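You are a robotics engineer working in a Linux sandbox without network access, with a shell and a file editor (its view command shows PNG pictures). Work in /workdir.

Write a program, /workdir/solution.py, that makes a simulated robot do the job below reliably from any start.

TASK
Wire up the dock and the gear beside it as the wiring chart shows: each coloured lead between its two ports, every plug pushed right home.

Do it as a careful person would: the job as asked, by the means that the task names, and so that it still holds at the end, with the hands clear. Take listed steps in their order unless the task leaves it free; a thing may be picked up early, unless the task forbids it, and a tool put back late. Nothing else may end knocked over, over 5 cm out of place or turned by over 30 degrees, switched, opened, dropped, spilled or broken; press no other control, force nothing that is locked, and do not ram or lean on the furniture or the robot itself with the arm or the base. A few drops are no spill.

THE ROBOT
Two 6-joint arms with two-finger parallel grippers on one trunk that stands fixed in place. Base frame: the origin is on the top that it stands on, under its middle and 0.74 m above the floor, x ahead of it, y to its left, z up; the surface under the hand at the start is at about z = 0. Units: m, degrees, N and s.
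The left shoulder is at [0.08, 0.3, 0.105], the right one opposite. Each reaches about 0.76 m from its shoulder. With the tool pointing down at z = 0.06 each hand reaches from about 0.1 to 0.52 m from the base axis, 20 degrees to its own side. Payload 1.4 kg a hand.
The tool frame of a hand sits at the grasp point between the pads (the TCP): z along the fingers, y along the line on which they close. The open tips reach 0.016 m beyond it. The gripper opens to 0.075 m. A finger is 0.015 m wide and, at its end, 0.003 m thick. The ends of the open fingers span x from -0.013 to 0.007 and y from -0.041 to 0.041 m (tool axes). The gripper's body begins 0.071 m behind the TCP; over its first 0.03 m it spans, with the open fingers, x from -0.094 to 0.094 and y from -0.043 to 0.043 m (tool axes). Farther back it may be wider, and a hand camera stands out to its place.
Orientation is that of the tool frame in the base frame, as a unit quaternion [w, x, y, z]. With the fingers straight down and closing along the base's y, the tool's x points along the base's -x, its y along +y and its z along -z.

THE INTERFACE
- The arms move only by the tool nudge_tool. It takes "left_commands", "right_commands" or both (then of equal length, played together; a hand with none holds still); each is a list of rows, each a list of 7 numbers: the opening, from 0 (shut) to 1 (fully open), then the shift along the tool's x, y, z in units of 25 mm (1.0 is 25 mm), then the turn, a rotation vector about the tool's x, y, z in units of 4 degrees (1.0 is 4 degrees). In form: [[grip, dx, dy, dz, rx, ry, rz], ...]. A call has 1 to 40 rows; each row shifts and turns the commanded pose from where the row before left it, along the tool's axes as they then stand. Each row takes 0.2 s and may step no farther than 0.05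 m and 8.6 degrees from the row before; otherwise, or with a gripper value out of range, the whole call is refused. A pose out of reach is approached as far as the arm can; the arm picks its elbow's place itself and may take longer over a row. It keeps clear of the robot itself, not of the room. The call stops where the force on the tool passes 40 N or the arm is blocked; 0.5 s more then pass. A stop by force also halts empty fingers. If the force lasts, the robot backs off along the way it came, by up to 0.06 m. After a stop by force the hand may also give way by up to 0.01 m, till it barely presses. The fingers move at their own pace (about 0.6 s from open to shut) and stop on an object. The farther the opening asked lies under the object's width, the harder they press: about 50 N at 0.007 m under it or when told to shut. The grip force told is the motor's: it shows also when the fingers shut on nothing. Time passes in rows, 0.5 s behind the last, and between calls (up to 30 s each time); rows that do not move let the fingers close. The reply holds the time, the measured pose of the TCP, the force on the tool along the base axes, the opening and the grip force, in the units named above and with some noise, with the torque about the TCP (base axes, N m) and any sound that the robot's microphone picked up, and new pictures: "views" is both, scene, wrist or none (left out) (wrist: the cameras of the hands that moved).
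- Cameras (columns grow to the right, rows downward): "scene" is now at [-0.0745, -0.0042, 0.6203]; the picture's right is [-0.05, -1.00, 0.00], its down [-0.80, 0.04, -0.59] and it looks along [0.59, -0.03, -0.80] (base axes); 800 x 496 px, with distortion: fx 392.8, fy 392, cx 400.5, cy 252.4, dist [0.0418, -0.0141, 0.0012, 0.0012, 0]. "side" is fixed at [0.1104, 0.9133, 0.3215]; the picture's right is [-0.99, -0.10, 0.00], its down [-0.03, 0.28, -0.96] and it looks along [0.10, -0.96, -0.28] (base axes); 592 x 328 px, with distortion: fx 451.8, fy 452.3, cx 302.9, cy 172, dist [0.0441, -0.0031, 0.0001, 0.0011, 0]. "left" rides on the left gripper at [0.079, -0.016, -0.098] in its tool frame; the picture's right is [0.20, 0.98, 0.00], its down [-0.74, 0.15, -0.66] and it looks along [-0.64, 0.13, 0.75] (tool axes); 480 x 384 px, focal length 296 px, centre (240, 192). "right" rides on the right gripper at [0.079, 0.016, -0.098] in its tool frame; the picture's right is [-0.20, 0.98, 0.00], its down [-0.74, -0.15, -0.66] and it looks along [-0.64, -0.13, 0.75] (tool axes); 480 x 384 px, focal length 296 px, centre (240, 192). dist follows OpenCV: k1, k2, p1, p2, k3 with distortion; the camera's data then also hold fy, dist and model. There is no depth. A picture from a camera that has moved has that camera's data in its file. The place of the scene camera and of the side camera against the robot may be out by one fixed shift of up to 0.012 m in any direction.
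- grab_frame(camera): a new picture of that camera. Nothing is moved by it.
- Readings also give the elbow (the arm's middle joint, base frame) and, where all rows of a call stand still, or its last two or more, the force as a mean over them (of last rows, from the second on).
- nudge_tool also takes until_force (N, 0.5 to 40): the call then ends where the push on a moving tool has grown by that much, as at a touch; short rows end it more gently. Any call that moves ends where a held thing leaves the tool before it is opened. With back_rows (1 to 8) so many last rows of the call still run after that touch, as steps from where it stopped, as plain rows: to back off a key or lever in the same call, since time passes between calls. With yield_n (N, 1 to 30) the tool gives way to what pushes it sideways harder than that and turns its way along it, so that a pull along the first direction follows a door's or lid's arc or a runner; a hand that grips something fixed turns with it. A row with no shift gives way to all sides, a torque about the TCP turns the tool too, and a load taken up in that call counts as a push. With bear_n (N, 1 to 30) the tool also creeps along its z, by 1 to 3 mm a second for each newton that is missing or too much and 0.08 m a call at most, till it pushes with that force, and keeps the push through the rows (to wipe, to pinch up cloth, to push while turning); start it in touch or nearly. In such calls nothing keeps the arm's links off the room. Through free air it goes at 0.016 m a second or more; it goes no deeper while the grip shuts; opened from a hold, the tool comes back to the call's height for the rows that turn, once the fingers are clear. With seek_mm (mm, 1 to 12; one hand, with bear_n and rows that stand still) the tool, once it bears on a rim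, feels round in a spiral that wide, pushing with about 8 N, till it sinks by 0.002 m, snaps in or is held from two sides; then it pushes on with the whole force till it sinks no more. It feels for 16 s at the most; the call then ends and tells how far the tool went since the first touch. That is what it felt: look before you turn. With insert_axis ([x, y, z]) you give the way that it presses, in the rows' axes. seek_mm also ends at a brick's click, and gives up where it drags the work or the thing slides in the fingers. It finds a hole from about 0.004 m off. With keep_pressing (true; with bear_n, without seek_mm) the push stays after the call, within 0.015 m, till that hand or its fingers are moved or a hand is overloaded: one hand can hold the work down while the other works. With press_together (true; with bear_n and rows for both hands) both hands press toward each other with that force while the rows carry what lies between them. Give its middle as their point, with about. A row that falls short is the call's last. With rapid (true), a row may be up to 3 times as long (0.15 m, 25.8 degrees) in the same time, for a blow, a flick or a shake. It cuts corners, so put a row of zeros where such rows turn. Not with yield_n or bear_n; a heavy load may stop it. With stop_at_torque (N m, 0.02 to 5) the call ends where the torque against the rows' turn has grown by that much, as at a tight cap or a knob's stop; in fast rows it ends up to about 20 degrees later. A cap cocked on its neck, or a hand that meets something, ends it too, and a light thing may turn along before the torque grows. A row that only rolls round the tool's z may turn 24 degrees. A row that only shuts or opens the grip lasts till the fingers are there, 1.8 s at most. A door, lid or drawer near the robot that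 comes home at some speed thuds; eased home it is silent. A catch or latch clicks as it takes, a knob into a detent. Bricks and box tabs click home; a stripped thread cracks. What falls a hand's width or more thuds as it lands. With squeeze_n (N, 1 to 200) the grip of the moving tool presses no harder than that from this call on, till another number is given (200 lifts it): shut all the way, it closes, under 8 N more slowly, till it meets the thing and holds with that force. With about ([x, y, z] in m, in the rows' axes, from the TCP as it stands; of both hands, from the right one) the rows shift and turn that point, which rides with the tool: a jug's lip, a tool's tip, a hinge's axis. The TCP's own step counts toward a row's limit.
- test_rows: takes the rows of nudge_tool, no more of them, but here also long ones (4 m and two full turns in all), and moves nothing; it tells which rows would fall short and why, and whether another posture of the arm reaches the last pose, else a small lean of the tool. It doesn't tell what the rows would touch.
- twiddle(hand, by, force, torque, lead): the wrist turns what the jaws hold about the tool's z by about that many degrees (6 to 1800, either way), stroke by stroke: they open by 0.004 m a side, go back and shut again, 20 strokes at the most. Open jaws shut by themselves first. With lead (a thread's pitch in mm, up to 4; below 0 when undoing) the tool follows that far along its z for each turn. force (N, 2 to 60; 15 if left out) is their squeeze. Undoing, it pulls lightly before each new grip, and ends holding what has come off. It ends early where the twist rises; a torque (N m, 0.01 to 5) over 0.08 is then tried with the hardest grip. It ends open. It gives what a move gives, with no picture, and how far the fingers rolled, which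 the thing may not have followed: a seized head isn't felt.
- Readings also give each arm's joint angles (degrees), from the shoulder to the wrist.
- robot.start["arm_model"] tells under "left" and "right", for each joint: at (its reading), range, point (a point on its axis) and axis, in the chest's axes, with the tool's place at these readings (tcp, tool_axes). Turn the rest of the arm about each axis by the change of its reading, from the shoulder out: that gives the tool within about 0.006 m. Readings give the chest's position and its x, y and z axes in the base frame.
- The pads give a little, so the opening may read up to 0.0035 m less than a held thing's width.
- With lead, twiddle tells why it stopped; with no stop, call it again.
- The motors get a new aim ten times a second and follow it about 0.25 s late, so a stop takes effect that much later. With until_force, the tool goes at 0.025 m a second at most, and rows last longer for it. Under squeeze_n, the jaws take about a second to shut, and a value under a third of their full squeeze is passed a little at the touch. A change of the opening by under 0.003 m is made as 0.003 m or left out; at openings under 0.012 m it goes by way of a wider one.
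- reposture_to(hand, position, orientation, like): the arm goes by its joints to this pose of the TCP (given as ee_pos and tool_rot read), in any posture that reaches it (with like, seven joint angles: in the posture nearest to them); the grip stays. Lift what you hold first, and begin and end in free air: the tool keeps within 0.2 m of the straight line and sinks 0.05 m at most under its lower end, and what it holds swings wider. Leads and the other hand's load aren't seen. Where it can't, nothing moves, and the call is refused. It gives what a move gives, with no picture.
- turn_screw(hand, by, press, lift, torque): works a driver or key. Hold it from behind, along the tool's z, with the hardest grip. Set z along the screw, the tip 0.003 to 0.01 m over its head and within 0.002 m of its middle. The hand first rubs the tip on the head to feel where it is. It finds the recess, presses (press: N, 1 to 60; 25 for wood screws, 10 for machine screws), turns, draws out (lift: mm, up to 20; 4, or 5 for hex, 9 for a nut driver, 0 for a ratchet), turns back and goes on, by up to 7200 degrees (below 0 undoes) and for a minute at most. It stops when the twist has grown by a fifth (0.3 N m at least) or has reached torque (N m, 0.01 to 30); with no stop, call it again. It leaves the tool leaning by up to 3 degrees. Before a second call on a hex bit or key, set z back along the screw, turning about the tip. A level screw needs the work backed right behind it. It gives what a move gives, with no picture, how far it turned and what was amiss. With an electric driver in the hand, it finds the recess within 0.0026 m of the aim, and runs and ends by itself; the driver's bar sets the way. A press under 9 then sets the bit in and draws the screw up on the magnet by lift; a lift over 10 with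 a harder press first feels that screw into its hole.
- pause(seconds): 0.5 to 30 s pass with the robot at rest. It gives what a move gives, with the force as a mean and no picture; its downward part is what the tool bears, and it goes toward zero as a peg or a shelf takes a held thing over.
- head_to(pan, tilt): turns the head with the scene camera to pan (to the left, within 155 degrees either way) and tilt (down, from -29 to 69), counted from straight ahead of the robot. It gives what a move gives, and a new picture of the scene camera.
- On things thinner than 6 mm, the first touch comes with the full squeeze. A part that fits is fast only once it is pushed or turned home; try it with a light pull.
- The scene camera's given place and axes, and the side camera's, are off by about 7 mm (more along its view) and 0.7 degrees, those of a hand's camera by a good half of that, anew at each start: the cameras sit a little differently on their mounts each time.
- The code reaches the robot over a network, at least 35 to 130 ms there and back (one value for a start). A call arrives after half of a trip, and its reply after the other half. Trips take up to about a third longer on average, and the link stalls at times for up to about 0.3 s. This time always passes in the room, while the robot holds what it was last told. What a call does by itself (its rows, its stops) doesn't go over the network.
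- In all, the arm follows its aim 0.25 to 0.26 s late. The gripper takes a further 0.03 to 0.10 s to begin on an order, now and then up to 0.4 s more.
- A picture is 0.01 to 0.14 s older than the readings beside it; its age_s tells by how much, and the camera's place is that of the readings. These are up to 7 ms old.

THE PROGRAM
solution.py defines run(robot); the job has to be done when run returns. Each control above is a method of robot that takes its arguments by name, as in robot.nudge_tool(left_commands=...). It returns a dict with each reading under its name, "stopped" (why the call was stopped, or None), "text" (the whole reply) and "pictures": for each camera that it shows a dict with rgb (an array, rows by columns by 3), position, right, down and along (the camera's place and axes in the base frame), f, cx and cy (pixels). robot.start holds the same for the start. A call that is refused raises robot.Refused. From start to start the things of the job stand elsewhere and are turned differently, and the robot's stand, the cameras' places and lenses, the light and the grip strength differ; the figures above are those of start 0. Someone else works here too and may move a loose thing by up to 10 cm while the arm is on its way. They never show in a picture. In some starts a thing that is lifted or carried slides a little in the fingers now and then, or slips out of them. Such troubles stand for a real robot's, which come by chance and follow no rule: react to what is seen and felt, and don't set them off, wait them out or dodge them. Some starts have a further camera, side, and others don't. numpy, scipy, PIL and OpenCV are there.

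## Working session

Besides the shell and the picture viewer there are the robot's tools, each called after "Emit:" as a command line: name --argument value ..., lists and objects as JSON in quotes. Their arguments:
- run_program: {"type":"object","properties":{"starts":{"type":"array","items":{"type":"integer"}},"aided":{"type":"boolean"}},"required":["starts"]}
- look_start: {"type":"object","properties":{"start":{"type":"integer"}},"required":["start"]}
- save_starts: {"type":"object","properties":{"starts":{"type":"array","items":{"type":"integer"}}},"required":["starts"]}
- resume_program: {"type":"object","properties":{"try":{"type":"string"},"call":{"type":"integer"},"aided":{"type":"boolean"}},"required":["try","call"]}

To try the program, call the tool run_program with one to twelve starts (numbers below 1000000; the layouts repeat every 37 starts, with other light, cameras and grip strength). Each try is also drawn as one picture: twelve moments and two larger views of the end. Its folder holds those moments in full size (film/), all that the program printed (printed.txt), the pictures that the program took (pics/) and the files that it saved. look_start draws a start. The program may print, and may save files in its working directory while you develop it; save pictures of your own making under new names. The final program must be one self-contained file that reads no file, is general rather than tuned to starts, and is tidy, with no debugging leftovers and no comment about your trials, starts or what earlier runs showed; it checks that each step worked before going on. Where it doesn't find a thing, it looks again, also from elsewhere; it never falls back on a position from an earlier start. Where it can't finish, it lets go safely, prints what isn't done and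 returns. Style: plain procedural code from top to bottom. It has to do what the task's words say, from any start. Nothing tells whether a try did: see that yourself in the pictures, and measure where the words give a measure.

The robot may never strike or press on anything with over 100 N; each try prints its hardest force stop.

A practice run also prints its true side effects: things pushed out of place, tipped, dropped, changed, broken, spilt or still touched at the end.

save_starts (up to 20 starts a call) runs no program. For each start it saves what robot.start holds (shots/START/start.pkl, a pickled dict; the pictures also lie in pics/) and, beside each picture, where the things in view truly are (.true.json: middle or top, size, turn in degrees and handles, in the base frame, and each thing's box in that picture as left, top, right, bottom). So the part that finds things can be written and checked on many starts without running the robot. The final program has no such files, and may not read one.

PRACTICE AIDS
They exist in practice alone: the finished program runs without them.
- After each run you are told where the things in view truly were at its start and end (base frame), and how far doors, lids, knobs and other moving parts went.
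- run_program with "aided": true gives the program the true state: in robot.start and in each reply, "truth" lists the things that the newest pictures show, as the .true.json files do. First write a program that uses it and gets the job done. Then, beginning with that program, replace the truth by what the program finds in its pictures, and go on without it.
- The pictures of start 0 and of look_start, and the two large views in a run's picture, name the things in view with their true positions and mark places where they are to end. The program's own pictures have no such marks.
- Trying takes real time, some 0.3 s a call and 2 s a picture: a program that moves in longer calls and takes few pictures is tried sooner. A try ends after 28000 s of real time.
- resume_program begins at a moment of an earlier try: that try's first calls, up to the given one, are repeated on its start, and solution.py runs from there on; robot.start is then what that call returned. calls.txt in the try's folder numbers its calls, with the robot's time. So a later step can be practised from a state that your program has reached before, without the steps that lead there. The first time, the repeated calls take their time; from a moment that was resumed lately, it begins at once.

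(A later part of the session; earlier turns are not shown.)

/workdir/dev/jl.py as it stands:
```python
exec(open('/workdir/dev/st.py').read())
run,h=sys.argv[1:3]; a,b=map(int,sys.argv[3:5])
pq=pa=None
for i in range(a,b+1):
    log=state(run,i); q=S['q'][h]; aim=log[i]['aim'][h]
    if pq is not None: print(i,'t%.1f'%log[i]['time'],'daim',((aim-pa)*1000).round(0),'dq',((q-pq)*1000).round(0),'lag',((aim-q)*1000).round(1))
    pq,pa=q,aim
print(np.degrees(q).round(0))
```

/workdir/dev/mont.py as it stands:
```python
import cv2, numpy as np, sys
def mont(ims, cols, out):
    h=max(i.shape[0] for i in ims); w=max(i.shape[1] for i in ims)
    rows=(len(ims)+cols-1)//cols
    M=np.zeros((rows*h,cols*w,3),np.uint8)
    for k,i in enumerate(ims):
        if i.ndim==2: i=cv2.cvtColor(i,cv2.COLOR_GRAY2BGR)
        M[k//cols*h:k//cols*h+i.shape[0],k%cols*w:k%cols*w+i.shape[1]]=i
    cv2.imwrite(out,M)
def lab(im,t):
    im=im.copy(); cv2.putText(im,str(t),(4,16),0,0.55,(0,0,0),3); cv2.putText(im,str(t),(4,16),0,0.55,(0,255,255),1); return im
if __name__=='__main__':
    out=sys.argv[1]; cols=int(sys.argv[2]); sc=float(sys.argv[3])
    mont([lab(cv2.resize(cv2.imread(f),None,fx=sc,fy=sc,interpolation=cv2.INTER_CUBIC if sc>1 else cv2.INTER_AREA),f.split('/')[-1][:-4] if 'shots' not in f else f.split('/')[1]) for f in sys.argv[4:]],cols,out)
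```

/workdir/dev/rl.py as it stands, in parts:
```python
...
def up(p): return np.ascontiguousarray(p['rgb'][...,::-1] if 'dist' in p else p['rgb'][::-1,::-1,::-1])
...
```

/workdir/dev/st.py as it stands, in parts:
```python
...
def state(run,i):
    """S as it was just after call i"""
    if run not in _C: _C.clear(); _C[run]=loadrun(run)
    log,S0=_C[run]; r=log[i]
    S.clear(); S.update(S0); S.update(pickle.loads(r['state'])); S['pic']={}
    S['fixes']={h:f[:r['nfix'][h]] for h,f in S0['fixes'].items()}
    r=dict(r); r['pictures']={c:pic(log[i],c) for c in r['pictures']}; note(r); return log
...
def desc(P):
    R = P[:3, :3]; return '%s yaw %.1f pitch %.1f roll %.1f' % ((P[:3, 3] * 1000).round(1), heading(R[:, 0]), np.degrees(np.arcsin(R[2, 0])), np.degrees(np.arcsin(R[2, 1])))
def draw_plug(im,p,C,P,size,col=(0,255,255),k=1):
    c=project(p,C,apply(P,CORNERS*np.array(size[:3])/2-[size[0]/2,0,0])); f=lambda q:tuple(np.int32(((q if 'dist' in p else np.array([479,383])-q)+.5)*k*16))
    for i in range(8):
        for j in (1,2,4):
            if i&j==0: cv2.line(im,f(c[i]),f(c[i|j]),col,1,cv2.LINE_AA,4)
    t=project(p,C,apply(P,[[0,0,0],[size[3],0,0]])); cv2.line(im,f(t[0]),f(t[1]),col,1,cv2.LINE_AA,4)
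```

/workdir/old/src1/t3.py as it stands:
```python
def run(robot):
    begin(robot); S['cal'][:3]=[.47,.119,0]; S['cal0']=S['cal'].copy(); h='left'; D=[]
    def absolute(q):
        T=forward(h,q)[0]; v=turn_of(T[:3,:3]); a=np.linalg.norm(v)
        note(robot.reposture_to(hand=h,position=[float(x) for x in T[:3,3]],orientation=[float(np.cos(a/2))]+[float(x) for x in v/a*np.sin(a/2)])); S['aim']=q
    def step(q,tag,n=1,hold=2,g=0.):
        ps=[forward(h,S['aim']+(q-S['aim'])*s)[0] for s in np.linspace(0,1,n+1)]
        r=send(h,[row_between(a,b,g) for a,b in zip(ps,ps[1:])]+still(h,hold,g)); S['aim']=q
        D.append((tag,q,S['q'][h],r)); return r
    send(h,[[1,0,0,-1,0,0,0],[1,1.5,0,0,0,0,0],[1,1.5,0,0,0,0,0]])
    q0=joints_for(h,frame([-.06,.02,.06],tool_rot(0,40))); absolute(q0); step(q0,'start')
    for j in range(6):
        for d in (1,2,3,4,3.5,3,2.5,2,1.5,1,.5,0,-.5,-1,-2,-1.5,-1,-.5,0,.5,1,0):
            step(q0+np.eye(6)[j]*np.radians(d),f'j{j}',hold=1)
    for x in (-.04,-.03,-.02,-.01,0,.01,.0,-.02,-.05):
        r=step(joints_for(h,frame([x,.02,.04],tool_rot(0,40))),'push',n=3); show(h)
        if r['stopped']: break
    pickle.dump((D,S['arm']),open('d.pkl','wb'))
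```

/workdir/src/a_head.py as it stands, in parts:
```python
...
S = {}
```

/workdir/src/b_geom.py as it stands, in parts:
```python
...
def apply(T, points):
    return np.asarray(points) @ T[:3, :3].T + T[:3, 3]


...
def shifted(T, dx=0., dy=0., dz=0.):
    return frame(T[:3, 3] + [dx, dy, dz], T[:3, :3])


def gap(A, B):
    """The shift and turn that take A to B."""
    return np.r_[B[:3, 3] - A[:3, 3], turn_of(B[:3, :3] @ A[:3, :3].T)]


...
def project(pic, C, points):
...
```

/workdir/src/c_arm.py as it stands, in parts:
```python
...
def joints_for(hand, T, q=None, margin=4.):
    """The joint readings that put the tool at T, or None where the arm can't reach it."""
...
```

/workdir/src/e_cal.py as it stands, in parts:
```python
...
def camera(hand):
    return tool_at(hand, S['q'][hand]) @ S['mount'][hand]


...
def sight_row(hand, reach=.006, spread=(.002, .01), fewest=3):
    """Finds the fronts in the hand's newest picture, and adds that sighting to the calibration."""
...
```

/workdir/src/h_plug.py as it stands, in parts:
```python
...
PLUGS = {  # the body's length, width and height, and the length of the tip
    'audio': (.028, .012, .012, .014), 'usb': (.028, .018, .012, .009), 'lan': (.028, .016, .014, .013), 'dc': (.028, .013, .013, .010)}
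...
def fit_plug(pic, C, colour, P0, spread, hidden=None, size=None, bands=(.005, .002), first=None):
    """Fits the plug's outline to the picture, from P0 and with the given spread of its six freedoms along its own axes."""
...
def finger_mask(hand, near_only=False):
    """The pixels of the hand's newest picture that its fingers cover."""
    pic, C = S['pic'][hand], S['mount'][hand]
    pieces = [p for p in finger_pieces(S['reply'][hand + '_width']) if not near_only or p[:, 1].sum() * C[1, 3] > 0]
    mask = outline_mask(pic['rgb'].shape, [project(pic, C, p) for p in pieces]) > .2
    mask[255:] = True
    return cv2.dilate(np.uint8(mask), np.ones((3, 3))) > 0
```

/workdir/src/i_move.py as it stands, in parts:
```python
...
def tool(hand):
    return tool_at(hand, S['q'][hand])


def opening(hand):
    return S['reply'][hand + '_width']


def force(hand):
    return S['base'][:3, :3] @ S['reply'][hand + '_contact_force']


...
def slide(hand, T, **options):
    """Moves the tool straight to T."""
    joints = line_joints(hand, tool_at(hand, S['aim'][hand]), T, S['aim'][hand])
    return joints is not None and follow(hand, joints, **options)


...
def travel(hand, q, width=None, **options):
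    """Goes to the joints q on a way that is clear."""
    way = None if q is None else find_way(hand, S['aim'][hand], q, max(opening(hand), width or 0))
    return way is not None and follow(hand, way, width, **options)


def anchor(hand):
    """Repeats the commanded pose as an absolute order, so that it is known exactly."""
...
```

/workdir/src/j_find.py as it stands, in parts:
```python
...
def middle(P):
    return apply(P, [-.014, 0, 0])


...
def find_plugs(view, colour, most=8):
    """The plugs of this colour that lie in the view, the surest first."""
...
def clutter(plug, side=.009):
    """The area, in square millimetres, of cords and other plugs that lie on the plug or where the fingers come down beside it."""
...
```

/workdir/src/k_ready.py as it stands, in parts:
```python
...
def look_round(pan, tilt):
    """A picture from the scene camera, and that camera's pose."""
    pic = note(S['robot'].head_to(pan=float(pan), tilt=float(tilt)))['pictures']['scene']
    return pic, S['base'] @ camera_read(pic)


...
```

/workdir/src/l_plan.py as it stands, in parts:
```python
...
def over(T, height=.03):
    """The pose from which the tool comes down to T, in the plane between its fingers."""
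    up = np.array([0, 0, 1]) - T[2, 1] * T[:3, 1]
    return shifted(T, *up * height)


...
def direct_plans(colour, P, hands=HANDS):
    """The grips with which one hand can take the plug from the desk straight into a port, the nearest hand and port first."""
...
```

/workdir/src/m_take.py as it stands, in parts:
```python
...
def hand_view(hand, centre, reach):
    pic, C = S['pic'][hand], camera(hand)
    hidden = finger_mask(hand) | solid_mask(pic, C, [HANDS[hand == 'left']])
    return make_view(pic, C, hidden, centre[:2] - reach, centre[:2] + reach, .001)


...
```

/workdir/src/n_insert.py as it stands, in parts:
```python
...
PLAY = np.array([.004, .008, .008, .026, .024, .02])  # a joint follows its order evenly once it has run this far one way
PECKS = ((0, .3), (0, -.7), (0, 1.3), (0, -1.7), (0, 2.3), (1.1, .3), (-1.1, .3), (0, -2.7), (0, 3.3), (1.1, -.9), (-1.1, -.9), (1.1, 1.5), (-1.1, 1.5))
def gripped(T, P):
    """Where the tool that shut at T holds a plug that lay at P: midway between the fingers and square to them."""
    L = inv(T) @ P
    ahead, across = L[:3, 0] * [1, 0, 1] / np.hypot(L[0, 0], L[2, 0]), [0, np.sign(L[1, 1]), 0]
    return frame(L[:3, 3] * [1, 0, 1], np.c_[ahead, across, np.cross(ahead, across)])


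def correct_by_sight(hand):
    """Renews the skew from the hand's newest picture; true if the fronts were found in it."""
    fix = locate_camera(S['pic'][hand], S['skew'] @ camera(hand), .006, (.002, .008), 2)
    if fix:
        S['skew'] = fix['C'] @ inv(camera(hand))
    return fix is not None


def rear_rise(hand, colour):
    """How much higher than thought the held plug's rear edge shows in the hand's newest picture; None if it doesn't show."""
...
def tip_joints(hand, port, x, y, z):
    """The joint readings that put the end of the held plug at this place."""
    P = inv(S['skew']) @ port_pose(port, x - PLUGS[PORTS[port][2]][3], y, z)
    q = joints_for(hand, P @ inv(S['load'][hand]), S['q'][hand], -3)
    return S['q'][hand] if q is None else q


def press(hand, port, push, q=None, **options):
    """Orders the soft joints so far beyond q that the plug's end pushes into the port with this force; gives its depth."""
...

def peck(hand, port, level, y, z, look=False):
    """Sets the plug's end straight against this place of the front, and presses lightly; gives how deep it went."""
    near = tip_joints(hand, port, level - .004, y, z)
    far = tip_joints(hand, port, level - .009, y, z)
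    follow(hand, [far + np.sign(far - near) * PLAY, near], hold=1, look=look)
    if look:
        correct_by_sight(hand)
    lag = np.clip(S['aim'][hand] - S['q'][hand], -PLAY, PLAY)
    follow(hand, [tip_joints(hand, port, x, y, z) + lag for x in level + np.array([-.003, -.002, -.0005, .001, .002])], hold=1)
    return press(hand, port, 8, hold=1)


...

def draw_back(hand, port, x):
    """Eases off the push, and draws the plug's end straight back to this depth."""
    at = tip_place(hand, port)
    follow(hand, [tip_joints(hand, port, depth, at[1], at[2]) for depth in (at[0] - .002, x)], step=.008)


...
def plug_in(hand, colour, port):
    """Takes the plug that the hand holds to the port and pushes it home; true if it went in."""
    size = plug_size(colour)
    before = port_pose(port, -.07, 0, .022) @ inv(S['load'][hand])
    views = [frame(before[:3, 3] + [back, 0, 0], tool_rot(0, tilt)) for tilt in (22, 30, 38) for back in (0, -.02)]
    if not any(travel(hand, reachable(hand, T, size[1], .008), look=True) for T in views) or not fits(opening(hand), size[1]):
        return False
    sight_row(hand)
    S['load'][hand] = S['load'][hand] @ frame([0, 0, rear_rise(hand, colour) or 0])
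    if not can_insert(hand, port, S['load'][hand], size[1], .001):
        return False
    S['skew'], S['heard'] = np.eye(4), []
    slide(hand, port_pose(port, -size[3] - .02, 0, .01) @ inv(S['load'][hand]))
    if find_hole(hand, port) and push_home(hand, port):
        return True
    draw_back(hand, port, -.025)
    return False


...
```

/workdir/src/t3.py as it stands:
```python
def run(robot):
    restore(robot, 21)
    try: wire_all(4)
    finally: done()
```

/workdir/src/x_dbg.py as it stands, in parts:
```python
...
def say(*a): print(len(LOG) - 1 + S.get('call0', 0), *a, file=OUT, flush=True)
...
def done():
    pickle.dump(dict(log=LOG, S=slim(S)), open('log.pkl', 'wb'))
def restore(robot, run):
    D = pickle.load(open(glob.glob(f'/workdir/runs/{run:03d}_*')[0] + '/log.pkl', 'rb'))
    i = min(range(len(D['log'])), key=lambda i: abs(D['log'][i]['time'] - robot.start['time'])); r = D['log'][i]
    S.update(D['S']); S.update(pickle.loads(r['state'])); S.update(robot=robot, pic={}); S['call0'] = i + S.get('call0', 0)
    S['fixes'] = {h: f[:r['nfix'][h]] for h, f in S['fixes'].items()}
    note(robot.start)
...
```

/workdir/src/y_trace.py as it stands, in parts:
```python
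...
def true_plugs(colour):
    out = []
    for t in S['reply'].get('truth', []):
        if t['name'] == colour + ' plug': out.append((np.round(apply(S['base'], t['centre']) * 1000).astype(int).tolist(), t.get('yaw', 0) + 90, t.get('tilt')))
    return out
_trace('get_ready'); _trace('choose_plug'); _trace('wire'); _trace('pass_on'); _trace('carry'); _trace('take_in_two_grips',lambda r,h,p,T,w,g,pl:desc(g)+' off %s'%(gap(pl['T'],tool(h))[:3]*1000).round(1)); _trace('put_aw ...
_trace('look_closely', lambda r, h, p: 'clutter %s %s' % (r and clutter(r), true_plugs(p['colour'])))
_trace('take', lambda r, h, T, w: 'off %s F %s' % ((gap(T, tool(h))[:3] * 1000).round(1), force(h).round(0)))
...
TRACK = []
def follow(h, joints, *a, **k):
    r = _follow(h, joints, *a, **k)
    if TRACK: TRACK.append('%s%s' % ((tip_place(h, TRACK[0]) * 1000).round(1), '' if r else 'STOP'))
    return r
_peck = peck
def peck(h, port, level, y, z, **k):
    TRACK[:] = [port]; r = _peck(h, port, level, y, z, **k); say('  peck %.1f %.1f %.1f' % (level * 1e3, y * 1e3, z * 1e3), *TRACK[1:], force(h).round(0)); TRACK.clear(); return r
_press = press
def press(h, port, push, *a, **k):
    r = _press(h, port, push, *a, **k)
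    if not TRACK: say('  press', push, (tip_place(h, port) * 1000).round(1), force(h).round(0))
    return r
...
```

View /workdir/v/a.png

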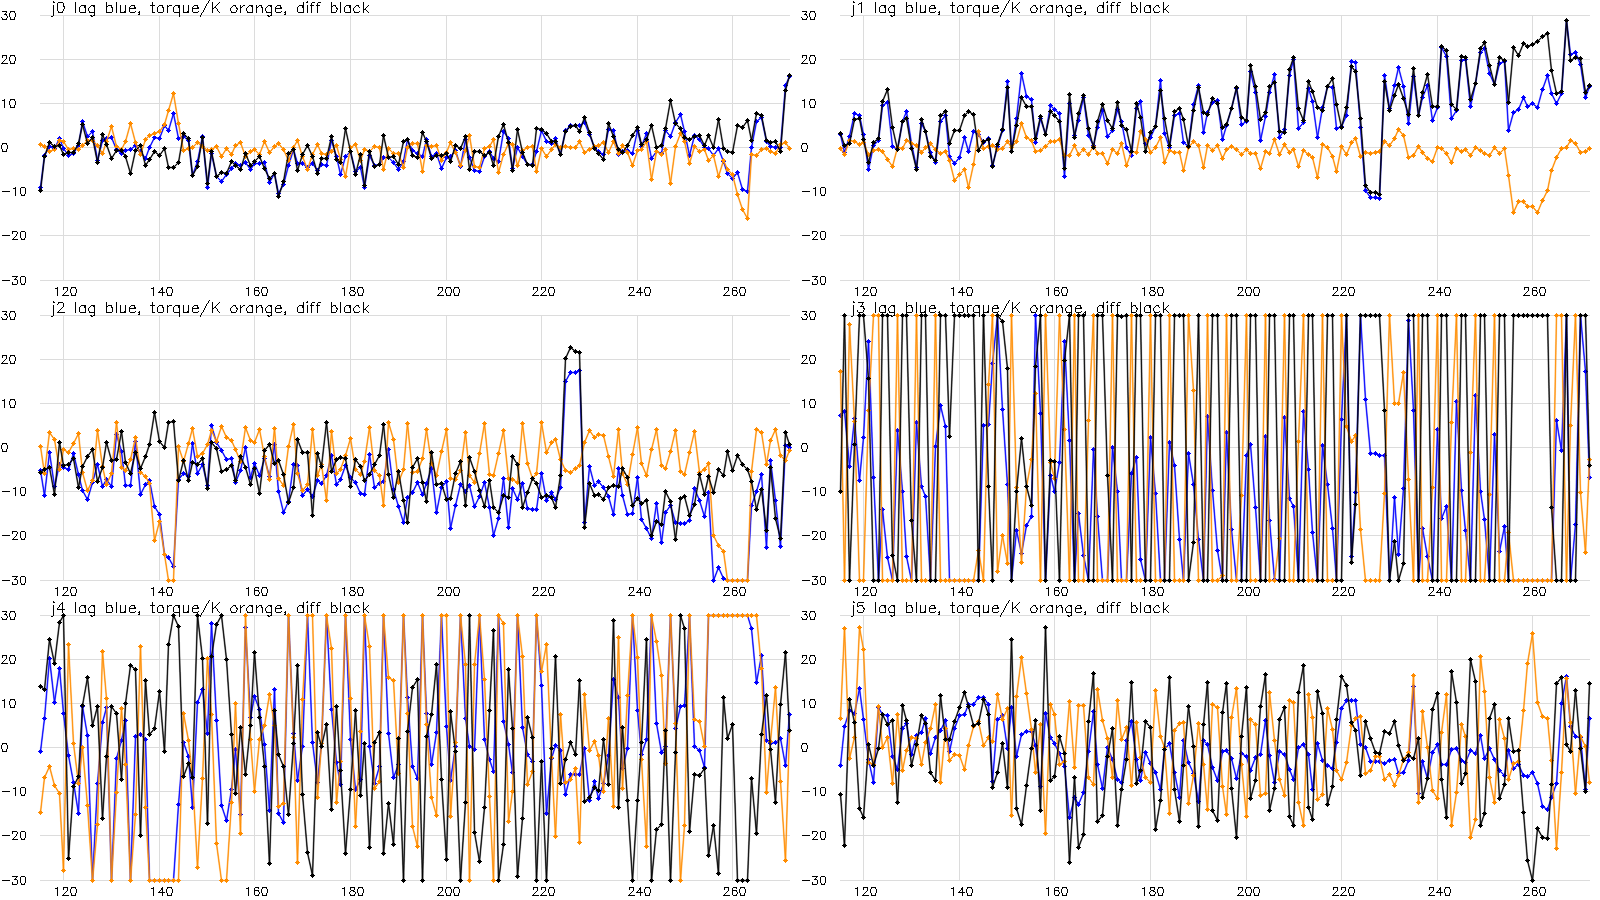

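```bash
cd /workdir; python3 - <<'EOF'
s=open('/workdir/src/n_insert.py').read()
a=s.index("def peck("); b=s.index("def draw_back(")
s=s[:a]+'''def line_up(hand, port, x, y, z, look=False):
    """Brings the plug's end near this place, with every joint running the way that it will run into the port."""
    near, far = tip_joints(hand, port, x, y, z), tip_joints(hand, port, x - .005, y, z)
    follow(hand, [far + np.sign(far - near) * PLAY, near], hold=1, look=look)
    if look:
        correct_by_sight(hand)


def advance(hand, port, depths, y, z):
    """Goes on through these depths, allowing for the present lag of the joints."""
    lag = S['aim'][hand] - S['q'][hand]
    follow(hand, [tip_joints(hand, port, x, y, z) + lag for x in depths], hold=1)


def feel_front(hand, port):
    """Presses the plug's end on the front above the socket, and so learns how far the plug stands out of the fingers."""
    line_up(hand, port, -.007, 0, .006, look=True)
    depths = [-1, press(hand, port, 5)]
    while len(depths) < 7 and depths[-1] - depths[-2] > .0012:
        depths.append(press(hand, port, 8))
    draw_back(hand, port, depths[-1] - .005)
    ray = apply(S['load'][hand], [-.026, 0, -.006]) - S['mount'][hand][:3, 3]
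    S['load'][hand] = shifted(S['load'][hand], *ray * (FLEX - depths[-1]) / (ray @ S['load'][hand][:3, 0]))


def peck(hand, port, y, z, look=False):
    """Sets the plug's end straight against this place of the front and presses lightly; true if it sinks in."""
    line_up(hand, port, -.004, y, z, look)
    advance(hand, port, [-.003, -.0015], y, z)
    advance(hand, port, [-.0005, .001, .0025], y, z)
    return press(hand, port, 8) > FLEX + .0015


def find_hole(hand, port):
    """Pecks round the socket's place till the plug's end sinks in."""
    feel_front(hand, port)
    for n, (y, z) in enumerate(PECKS):
        if peck(hand, port, y / 1000, z / 1000, look=not n):
            return True
        draw_back(hand, port, -.004)
    return False


'''+s[b:]
s=s.replace("PECKS = ","FLEX = .0012  # how much deeper the plug's end reads under a light push\nPECKS = ")
s=s.replace("    sight_row(hand)\n","    sight_row(hand)\n    anchor(hand)\n")
open('/workdir/src/n_insert.py','w').write(s)
s=open('/workdir/src/y_trace.py').read()
a=s.index("_peck = peck"); b=s.index("_press = press")
s=s[:a]+'''_peck = peck
def peck(h, port, y, z, **k):
    TRACK[:] = [port]; r = _peck(h, port, y, z, **k); say('  peck %.1f %.1f' % (y * 1e3, z * 1e3), *TRACK[1:], force(h).round(0)); TRACK.clear(); return r
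_ff = feel_front
def feel_front(h, port):
    TRACK[:] = [port]; _ff(h, port); say('  feel', *TRACK[1:]); TRACK.clear()
'''+s[b:]
s=s.replace("'clutter %s %s' % (r and clutter(r), true_plugs(p['colour']))","'clutter %s' % (r and clutter(r))")
open('/workdir/src/y_trace.py','w').write(s)
EOF
./mk t3.py
```

```text
(no output)
```

Emit:
resume_program --try "runs/021_start23" --call 114

```text
start 23: the program ran to its end; ended at 330 s after 112 calls; force stops 0; side effects: none; picture: runs/023_start23/film.png
truly, at the start (base frame, m): green lead middle [0.336, 0.243, 0.003]; green plug middle [0.341, 0.392, 0.006], turned -12.0 degrees; green plug middle [0.39, 0.374, 0.006], turned -12.0 degrees; blue lead middle [0.272, 0.312, 0.003]; blue plug middle [0.245, 0.456, 0.006], turned 1.0 degrees; blue plug middle [0.297, 0.449, 0.006], turned 1.0 degrees; red lead middle [0.382, -0.161, 0.003]; red plug middle [0.351, -0.018, 0.006], turned 2.0 degrees; red plug middle [0.403, -0.024, 0.006], turned 2.0 degrees; yellow lead middle [0.208, -0.02, 0.003]; yellow plug middle [0.26, 0.119, 0.007], turned -31.0 degrees; yellow plug middle [0.301, 0.086, 0.007], turned -31.0 degrees; black lead middle [0.246, -0.404, 0.004]; black plug middle [0.247, -0.257, 0.007], turned -10.0 degrees; black plug middle [0.295, -0.274, 0.007], turned -11.0 degrees; purple lead middle [0.317, -0.33, 0.003]
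truly, at the end (base frame, m): green lead middle [0.391, 0.235, 0.014]; green plug middle [0.458, 0.165, 0.03], turned -90.0 degrees; green plug middle [0.458, 0.395, 0.03], turned -90.0 degrees; blue lead middle [0.271, 0.312, 0.003]; blue plug middle [0.245, 0.456, 0.006], turned 1.0 degrees; blue plug middle [0.297, 0.449, 0.006], turned 1.0 degrees; red lead middle [0.34, -0.076, 0.012]; red plug middle [0.455, 0.065, 0.03], turned -90.0 degrees; red plug middle [0.455, -0.117, 0.03], turned -90.0 degrees; yellow lead middle [0.325, -0.103, 0.015]; yellow plug middle [0.457, 0.015, 0.03], turned -90.0 degrees; yellow plug middle [0.458, -0.202, 0.03], turned -90.0 degrees; black lead middle [0.244, -0.402, 0.004]; black plug middle [0.247, -0.257, 0.007], turned -10.0 degrees; black plug middle [0.271, -0.269, 0.007], turned 0.0 degrees; purple lead middle [0.288, -0.3, 0.003]
```

```bash
cd /workdir; cut -c1-190 runs/023_start23/dbg.txt | grep -v "choose_plug\| wire "
```

```text
116 look_closely left green [-79.9 318.7   6. ] yaw 77.8 pitch 0.0 roll 0.0 sure 0.93 -> green [-78.8 319.2   6. ] yaw 79.3 pitch 0.0 roll 0.0 sure 1.10 clutter 0 t 181 
120 take left 0.0230 -> 0.0108 off [-0.9  1.  -0.2] F [ 2. -1.  3.] t 187 
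123 rear_rise left green -> 0.0010 tilt 47.3 tcp in plug [-31.2   0.   10.8] t 192 
125   sight True [ 0.1  0.5 -0.3]
128   feel [-11.3  -1.    3.9] [-3.1  1.9 12.6] [-2.   0.2 14. ] [-5.2 -0.4 14.9]
129   sight True [-0.   0.1 -0. ]
132   peck 0.0 0.3 [-6.8 -1.9 -1. ] [-1.7 -0.7 -0.2] [ 1.2  0.5 -0.4] [3.5 0.3 2.6] [-8. -2. -4.]
132 find_hole left 0 -> True  t 202 
133   press 10 [ 5.1 -0.4  4.3] [-12.  -1.  -7.]
134   press 13 [10.  -0.6  6.1] [-15.  -2.  -5.]
135   press 16 [12.7 -1.3  6.2] [-24.  -1.   0.]
136    >> heard: snap
136   press 19 [18.  -1.5  6.9] [-22.  -1.  -4.]
137   press 22 [19.3 -2.3  5.4] [-33.  -1.   1.]
138   press 4 [15.4 -0.3  1.9] [-3.  2.  4.]
139   press 0 [14.7  0.2  1. ] [1. 2. 1.]
139   sight True [ 0.3  0.3 -0.2]
139 push_home left 0 -> True [14.9  0.5  0.8] t 208 
139 plug_in left green 0 -> True  t 208 
144 look_closely left green [-128.1  339.3    6. ] yaw 70.5 pitch 0.0 roll 0.0 sure 0.92 -> green [-127.4  340.3    6. ] yaw 71.2 pitch 0.0 roll 0.0 sure 1.10 clutter 0 t 219 
148 take left 0.0230 -> 0.0108 off [0.  1.2 0. ] F [0. 1. 2.] t 225 
151 rear_rise left green -> 0.0030 tilt 45.3 tcp in plug [-25.9   0.   11.3] t 230 
153   sight True [-0.9 -1.8 -0.3]
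156   feel [-9.8  2.5  4.8] [-9.7  0.3  5.8] [-8.6  0.8  6.6] [-13.2   2.2   5.1]
157   sight True [-0.2  0.6 -0.2]
160   peck 0.0 0.3 [-7.6  2.6 -1.3] [-1.5 -0.7 -0. ] [-0.6  1.7 -2.7] [3.  2.8 0.3] [-8.  1. -4.]
160 find_hole left 2 -> True  t 240 
161   press 10 [8.1 3.4 4.1] [-3. -3. -1.]
162   press 13 [10.8  3.7  4.5] [-20.   2.  -1.]
163    >> heard: snap
163   press 16 [16.1  4.   5.8] [-20.   2.  -4.]
164   press 19 [17.2  4.5  4.1] [-32.   3.   3.]
165   press 4 [14.3  3.6  1.3] [-6. -3.  6.]
166   press 0 [13.1  2.1  1. ] [ 2. -2.  1.]
166   sight True [-0.  -0.3 -0.2]
166 push_home left 2 -> True [13.1  1.9  0.7] t 246 
166 plug_in left green 2 -> True  t 246 
171 look_closely right yellow [-167.9   31.5    7. ] yaw 59.9 pitch 0.0 roll 0.0 sure 0.92 -> yellow [-162.    32.2    7. ] yaw 59.5 pitch 0.0 roll 0.0 sure 1.11 clutter 0 t 258 
175 take right 0.0270 -> 0.0151 off [0.5 0.8 0.6] F [0. 0. 2.] t 264 
178 rear_rise right yellow -> 0.0004 tilt 45.2 tcp in plug [-26.1   0.   10.9] t 268 
180   sight True [-0.4  1.  -0.3]
184   feel [-10.   -1.    3.6] [-0.5  2.  12.6] [ 0.8  1.9 14.2] [ 0.8  2.  14.3] [-2.8  2.8 14.4]
185   sight True [-0.1 -0.1  0.4]
188   peck 0.0 0.3 [-6.7 -2.  -2. ] [-2.3 -0.5 -0. ] [1.5 0.5 0.3] [3.3 0.  1.7] [-5.  2. -4.]
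188 find_hole right 8 -> True  t 280 
189   press 10 [ 4.6 -0.5  2.3] [-12.   1.  -6.]
190   press 13 [ 8.4 -0.2  2.8] [-12.   1.  -6.]
191   press 16 [11.5  0.2  3.4] [-19.  -2.  -5.]
192    >> heard: snap
192   press 19 [16.3 -0.4  4.1] [-22.  -0.  -4.]
193   press 22 [17.4 -0.5  3.5] [-35.  -2.   3.]
194   press 4 [13.7 -0.6  0.5] [-10.  -1.   3.]
195   press 0 [12.5 -0.2  0.3] [ 5.  2. -1.]
195   sight True [ 0.4  0.3 -0.5]
195 push_home right 8 -> True [12.9  0.  -0.3] t 286 
195 plug_in right yellow 8 -> True  t 286 
200 look_closely right yellow [-209.9   65.6    7. ] yaw 72.4 pitch 0.0 roll 0.0 sure 0.91 -> yellow [-204.8   66.1    7. ] yaw 73.1 pitch 0.0 roll 0.0 sure 1.15 clutter 0 t 299 
204 take right 0.0270 -> 0.0150 off [0.5 1.5 0.3] F [-3. -4.  1.] t 305 
207 rear_rise right yellow -> 0.0011 tilt 45.4 tcp in plug [-25.4   0.   10.5] t 310 
209   sight True [-0.7  0.7 -0.2]
213   feel [-7.5 -1.4  7.3] [-1.2 -2.  12.4] [ 0.2 -2.6 13.3] [ 0.5 -2.8 13.2] [-3.8 -3.3 11.6]
214   sight True [-0.4 -0.  -0. ]
217   peck 0.0 0.3 [-5.9 -2.4  0.4] [-0.4  0.4  2.3] [ 0.6 -1.1 -1.1] [ 4.  -1.4  1.2] [-3.  3. -1.]
217 find_hole right 5 -> True  t 321 
218   press 10 [ 5.6 -1.7  1.9] [-12.  -3.  -5.]
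219   press 13 [ 9.9 -1.9  2.4] [-16.  -6.  -6.]
220   press 16 [12.2 -2.4  2.7] [-22.  -4.  -4.]
221    >> heard: snap
221   press 19 [17.1 -2.9  3.4] [-25.  -4.  -6.]
222   press 22 [18.4 -3.8  3.2] [-34.  -4.  -2.]
223   press 4 [14.  -1.8  1.1] [-12.  -4.   0.]
224   press 0 [11.7 -0.3  0. ] [-4. -3.  2.]
224   sight True [ 0.3 -0.2 -0.2]
224 push_home right 5 -> True [12.  -0.5 -0.2] t 327 
224 plug_in right yellow 5 -> True  t 327 
```

```bash
cd /workdir; cat > src/t4.py <<'EOF'
def run(robot):
    restore(robot, 23)
    try:
        hand = 'left'; view = hand_view(hand, np.array([-.127, .34]), .12)
        plug = min(find_plugs(view, 'green'), key=lambda p: np.linalg.norm(p['P'][:2, 3] - [-.127, .34])); say(desc(plug['P']))
        plan = next(direct_plans('green', plug['P'], [hand])); T = plan['T']
        travel(hand, joints_for(hand, over(T)), plan['width'], look=True)
        look_round(35, 55)
        for h in (.015, .006, 0):
            slide(hand, over(T, h), look=True); say(h, gap(over(T, h), tool(hand))[:3] * 1000)
        follow(hand, [], 0, hold=4, look=True)
        look_round(35, 55)
        slide(hand, over(T, .04), look=True)
    finally: done()
EOF
./mk t4.py
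```

```text
(no output)
```

Emit:
resume_program --try "runs/023_start23" --call 144

```text
start 23: the program ran to its end; ended at 231 s after 8 calls; force stops 0; side effects: ow green lead a is still touched; picture: runs/024_start23/film.png
truly, at the start (base frame, m): green lead middle [0.336, 0.243, 0.003]; green plug middle [0.341, 0.392, 0.006], turned -12.0 degrees; green plug middle [0.39, 0.374, 0.006], turned -12.0 degrees; blue lead middle [0.272, 0.312, 0.003]; blue plug middle [0.245, 0.456, 0.006], turned 1.0 degrees; blue plug middle [0.297, 0.449, 0.006], turned 1.0 degrees; red lead middle [0.382, -0.161, 0.003]; red plug middle [0.351, -0.018, 0.006], turned 2.0 degrees; red plug middle [0.403, -0.024, 0.006], turned 2.0 degrees; yellow lead middle [0.208, -0.02, 0.003]; yellow plug middle [0.26, 0.119, 0.007], turned -31.0 degrees; yellow plug middle [0.301, 0.086, 0.007], turned -31.0 degrees; black lead middle [0.246, -0.404, 0.004]; black plug middle [0.247, -0.257, 0.007], turned -10.0 degrees; black plug middle [0.295, -0.274, 0.007], turned -11.0 degrees; purple lead middle [0.317, -0.33, 0.003]
truly, at the end (base frame, m): green lead middle [0.362, 0.284, 0.015]; green plug middle [0.341, 0.396, 0.043], turned -19.0 degrees; green plug middle [0.458, 0.395, 0.03], turned -90.0 degrees; blue lead middle [0.271, 0.312, 0.003]; blue plug middle [0.245, 0.456, 0.006], turned 1.0 degrees; blue plug middle [0.297, 0.449, 0.006], turned 1.0 degrees; red lead middle [0.341, -0.077, 0.012]; red plug middle [0.455, 0.065, 0.03], turned -90.0 degrees; red plug middle [0.455, -0.117, 0.03], turned -90.0 degrees; yellow lead middle [0.208, -0.02, 0.003]; yellow plug middle [0.26, 0.119, 0.007], turned -31.0 degrees; yellow plug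 middle [0.301, 0.086, 0.007], turned -31.0 degrees; black lead middle [0.244, -0.402, 0.004]; black plug middle [0.247, -0.257, 0.007], turned -10.0 degrees; black plug middle [0.271, -0.269, 0.007], turned 0.0 degrees; purple lead middle [0.288, -0.301, 0.003]
```

```bash
cd /workdir; cat runs/024_start23/dbg.txt | cut -c1-150; rm -f v/a.png; python3 dev/rl.py 24 4 1 145-152
```

```text
144 [-127.5  340.3    6. ] yaw 71.2 pitch 0.0 roll 0.0
147 0.015 [-0.4656 -1.0704 -0.1549]
148 0.006 [-0.4404 -0.9063  0.0857]
149 0 [-0.4243 -1.3115  0.5245]
8
```

View /workdir/v/a.png

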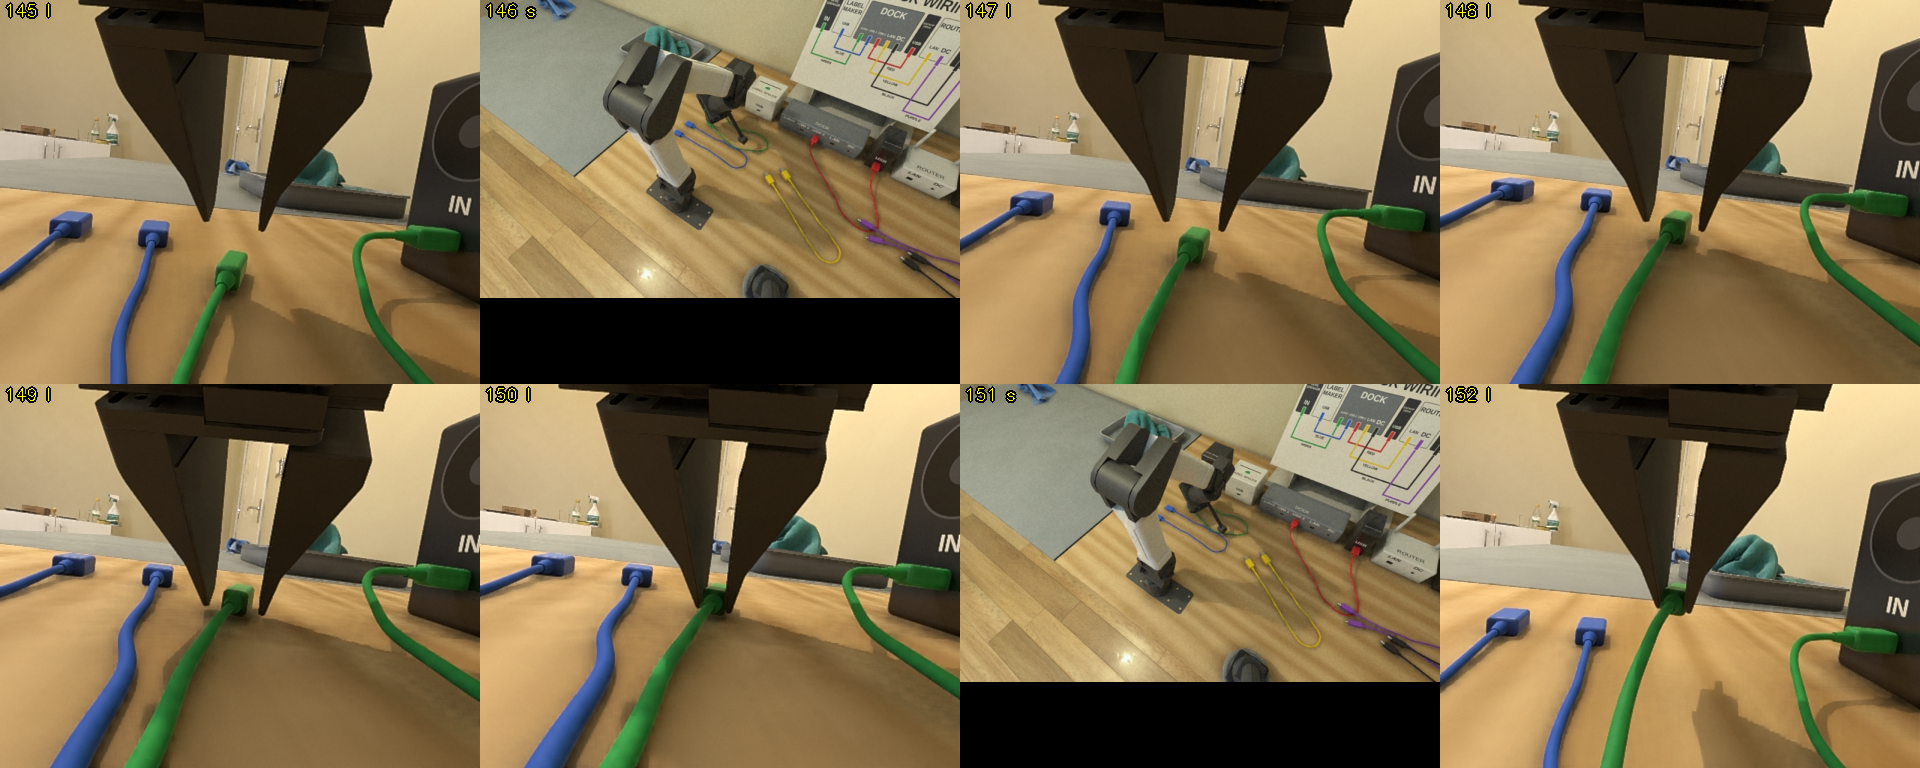

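```bash
cd /workdir; rm -f v/a.png; cat > dev/ov2.py <<'EOF'
exec(open('/workdir/dev/st.py').read())
state('23',144); v=hand_view('left',np.array([-.127,.34]),.12); P=min(find_plugs(v,'green'),key=lambda p:np.linalg.norm(p['P'][:2,3]-[-.127,.34]))['P']
ims=[]
for run,i in (('23',144),('24',145),('24',147),('24',148),('24',149),('24',150)):
    state(run,i); p=S['pic']['left']; C=camera('left'); k=6
    im=cv2.resize(up(p),None,fx=k,fy=k,interpolation=cv2.INTER_CUBIC); draw_plug(im,p,C,P,PLUGS['audio'],k=k)
    c=(np.array([479,383])-project(p,C,middle(P))[0])*k; x,y=np.int32(c); ims.append(lab(im[y-270:y+270,x-270:x+270].copy(),str(i)))
    f=fit_plug(p,C,'green',P,(.008,.005,0,0,0,.2),finger_mask('left')); print(i,f['x'][[0,1]]*1000,np.degrees(f['x'][5]),f['miss'])
mont(ims,3,'/workdir/v/a.png')
EOF
python3 dev/ov2.py
```

```text
144 [-0.0118 -0.0043] -0.012132162018271633 0.07126747149512025
145 [0.4772 0.4208] 2.116188023638344 0.10829731273298597
147 [-4.2788  1.1496] 5.335158979533672 0.122034783249066
148 [-3.4034  1.4925] 5.58553641328923 0.12995635812969314
149 [-8.3612  1.2254] 5.719578674357848 0.1649337645116637
150 [-10.5095   0.5749] -12.217611393474815 0.13035311161334956
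```

View /workdir/v/a.png

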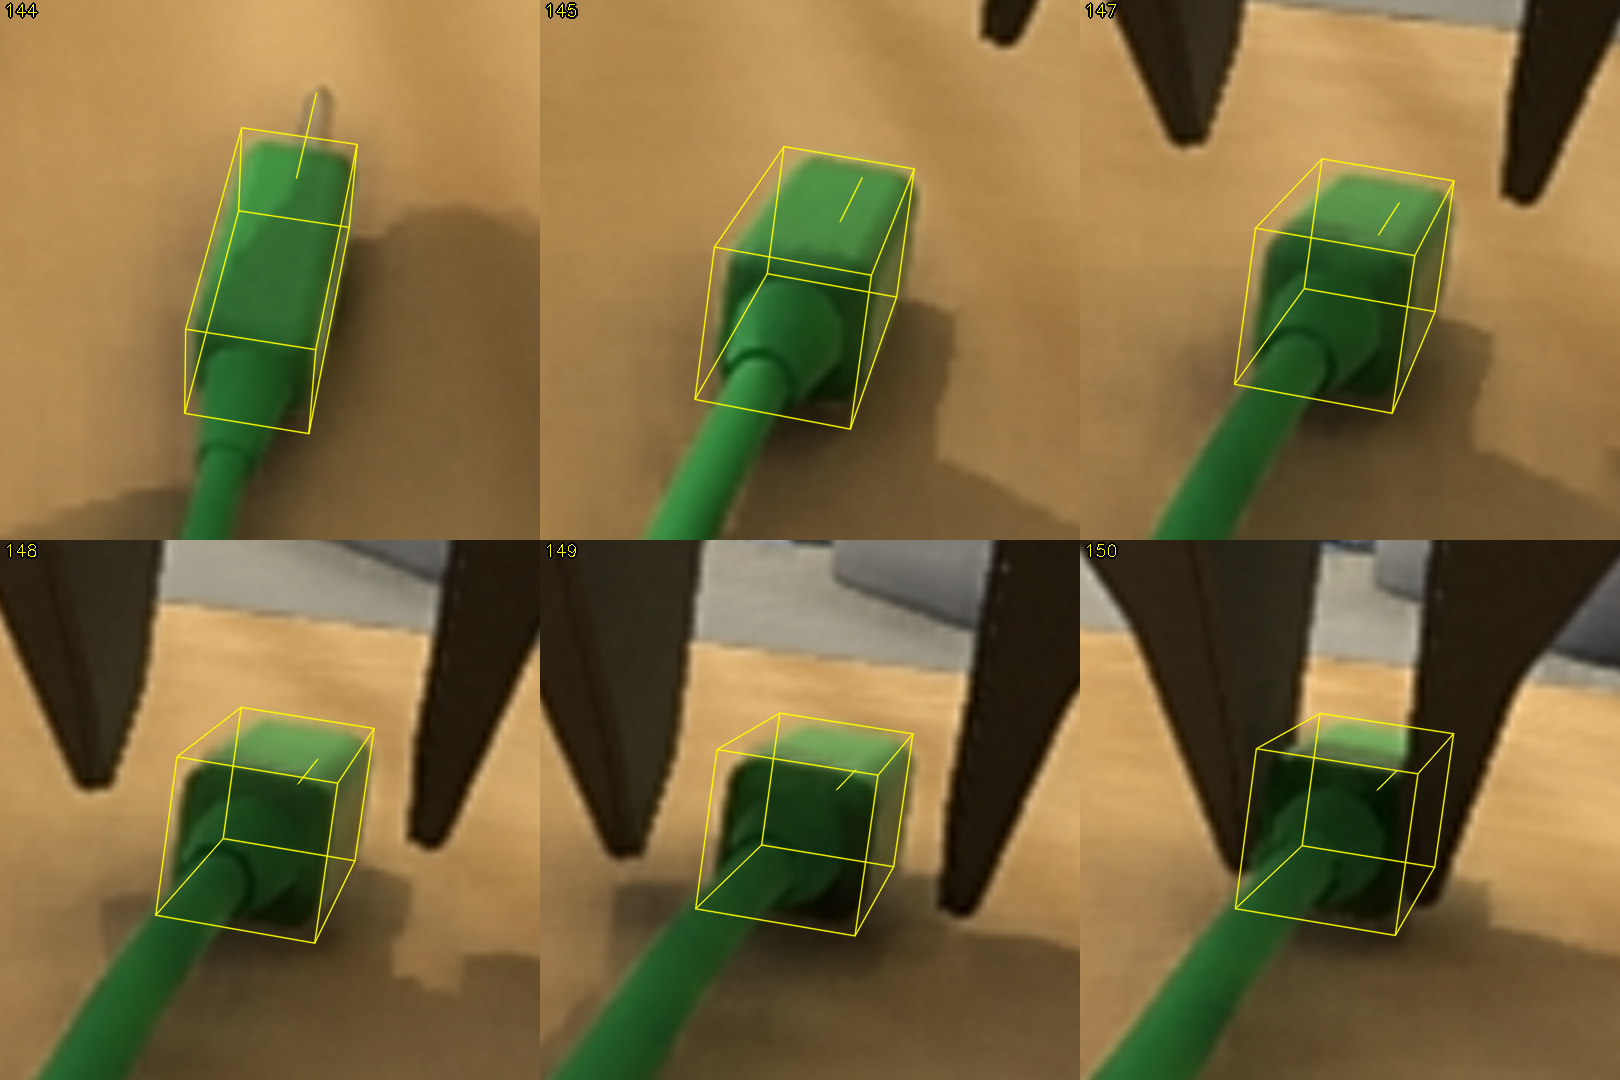

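```bash
cd /workdir; rm -f v/a.png; cat > dev/ov3.py <<'EOF'
exec(open('/workdir/dev/st.py').read())
state('23',144); v=hand_view('left',np.array([-.127,.34]),.12); P=min(find_plugs(v,'green'),key=lambda p:np.linalg.norm(p['P'][:2,3]-[-.127,.34]))['P']
state('24',150); L=gripped(tool('left'),P)
ims=[]
for run,i in (('24',150),('24',152),('23',123),('23',150),('23',153),('23',166),('22',163),('22',235)):
    try: state(run,i); p=S['pic']['left']
    except KeyError: state(run,i-1); p=S['pic']['left']
    S['load']['left']=L; C=S['mount']['left']; k=6
    im=cv2.resize(up(p),None,fx=k,fy=k,interpolation=cv2.INTER_CUBIC); draw_plug(im,p,C,L,PLUGS['audio'],k=k)
    c=(np.array([479,383])-project(p,C,middle(L))[0])*k; x,y=np.int32(c); ims.append(lab(im[y-220:y+220,x-220:x+220].copy(),run+' '+str(i)))
    print(run,i,rear_rise('left','green'),opening('left'),S['reply']['left_gripper_force'])
mont(ims,4,'/workdir/v/a.png')
EOF
python3 dev/ov3.py; python3 dev/jl.py 23 left 144 151;  python3 dev/jl.py 22 left 150 155
```

```text
24 150 0.0010999999999999847 0.0108 50.9
24 152 0.0009999999999999844 0.0108 51.4
23 123 0.001999999999999987 0.0108 50.9
23 150 0.002799999999999989 0.0108 51.5
23 153 0.002699999999999989 0.0108 50.9
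23 166 0.0025499999999999885 0.0108 51.0
22 163 0.001999999999999987 0.0108 51.1
22 235 0.0009999999999999844 0.0108 51.0
145 t221.2 daim [ 312. -183.  299. -323.  591.  208.] dq [ 307. -169.  287. -296.  570.  210.] lag [  3.2 -11.3  13.3 -32.2  32.5   8.5]
146 t222.4 daim [  -0.   48.   64. -113.   -0.   -0.] dq [   3.   37.   72. -129.   19.    7.] lag [  0.2  -0.3   6.2 -15.4  13.8   1.2]
147 t223.3 daim [  0.  14.  21. -44.  14.   1.] dq [ -2.  14.  21. -45.  14.  -1.] lag [  1.9  -0.2   6.4 -14.5  13.9   3.7]
148 t224.9 daim [0. 0. 0. 0. 0. 0.] dq [ 1.  2.  0. -1.  6.  2.] lag [  1.4  -2.4   6.1 -13.2   8.1   1.2]
149 t225.9 daim [   0.  -78. -115.  203.  -14.   -0.] dq [   2.  -76. -100.  157.   -1.   -2.] lag [ 0.1 -4.  -8.2 32.6 -4.4  2.5]
150 t228.8 daim [ 435.  243. -349.   70. -579. -712.] dq [ 435.  234. -351.   94. -576. -707.] lag [ 0.6  5.5 -6.4  8.7 -8.2 -1.9]
151 t229.7 daim [0. 0. 0. 0. 0. 0.] dq [ 1.  1. -1.  1.  2.  1.] lag [ -0.3   4.7  -5.4   7.4 -10.3  -2.5]
[ 25.   6. 113.  40. 100.  27.]
151 t232.7 daim [ 311. -184.  300. -328.  590.  210.] dq [ 303. -168.  287. -299.  565.  200.] lag [ -1.4  -0.9   5.  -37.4  28.    9.2]
152 t233.8 daim [  -0.   48.   64. -113.   -0.   -0.] dq [   5.   41.   68. -131.   22.   11.] lag [ -6.6   6.5   1.1 -18.9   6.2  -2.1]
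153 t234.8 daim [ -7.  21.  16. -48.   6.  -2.] dq [ -5.  10.  18. -43.  26.  -7.] lag [ -7.8  16.8  -0.6 -24.  -13.2   2.8]
154 t236.3 daim [0. 0. 0. 0. 0. 0.] dq [-2.  5.  2. -6.  3. -1.] lag [ -6.   11.6  -2.8 -17.7 -16.6   3.5]
155 t237.7 daim [0. 0. 0. 0. 0. 0.] dq [-1.  1. -0. -2. -7. -0.] lag [ -4.8  11.   -2.4 -15.6  -9.5   3.7]
[  0.  -4. 139.  25. 133.  67.]
```

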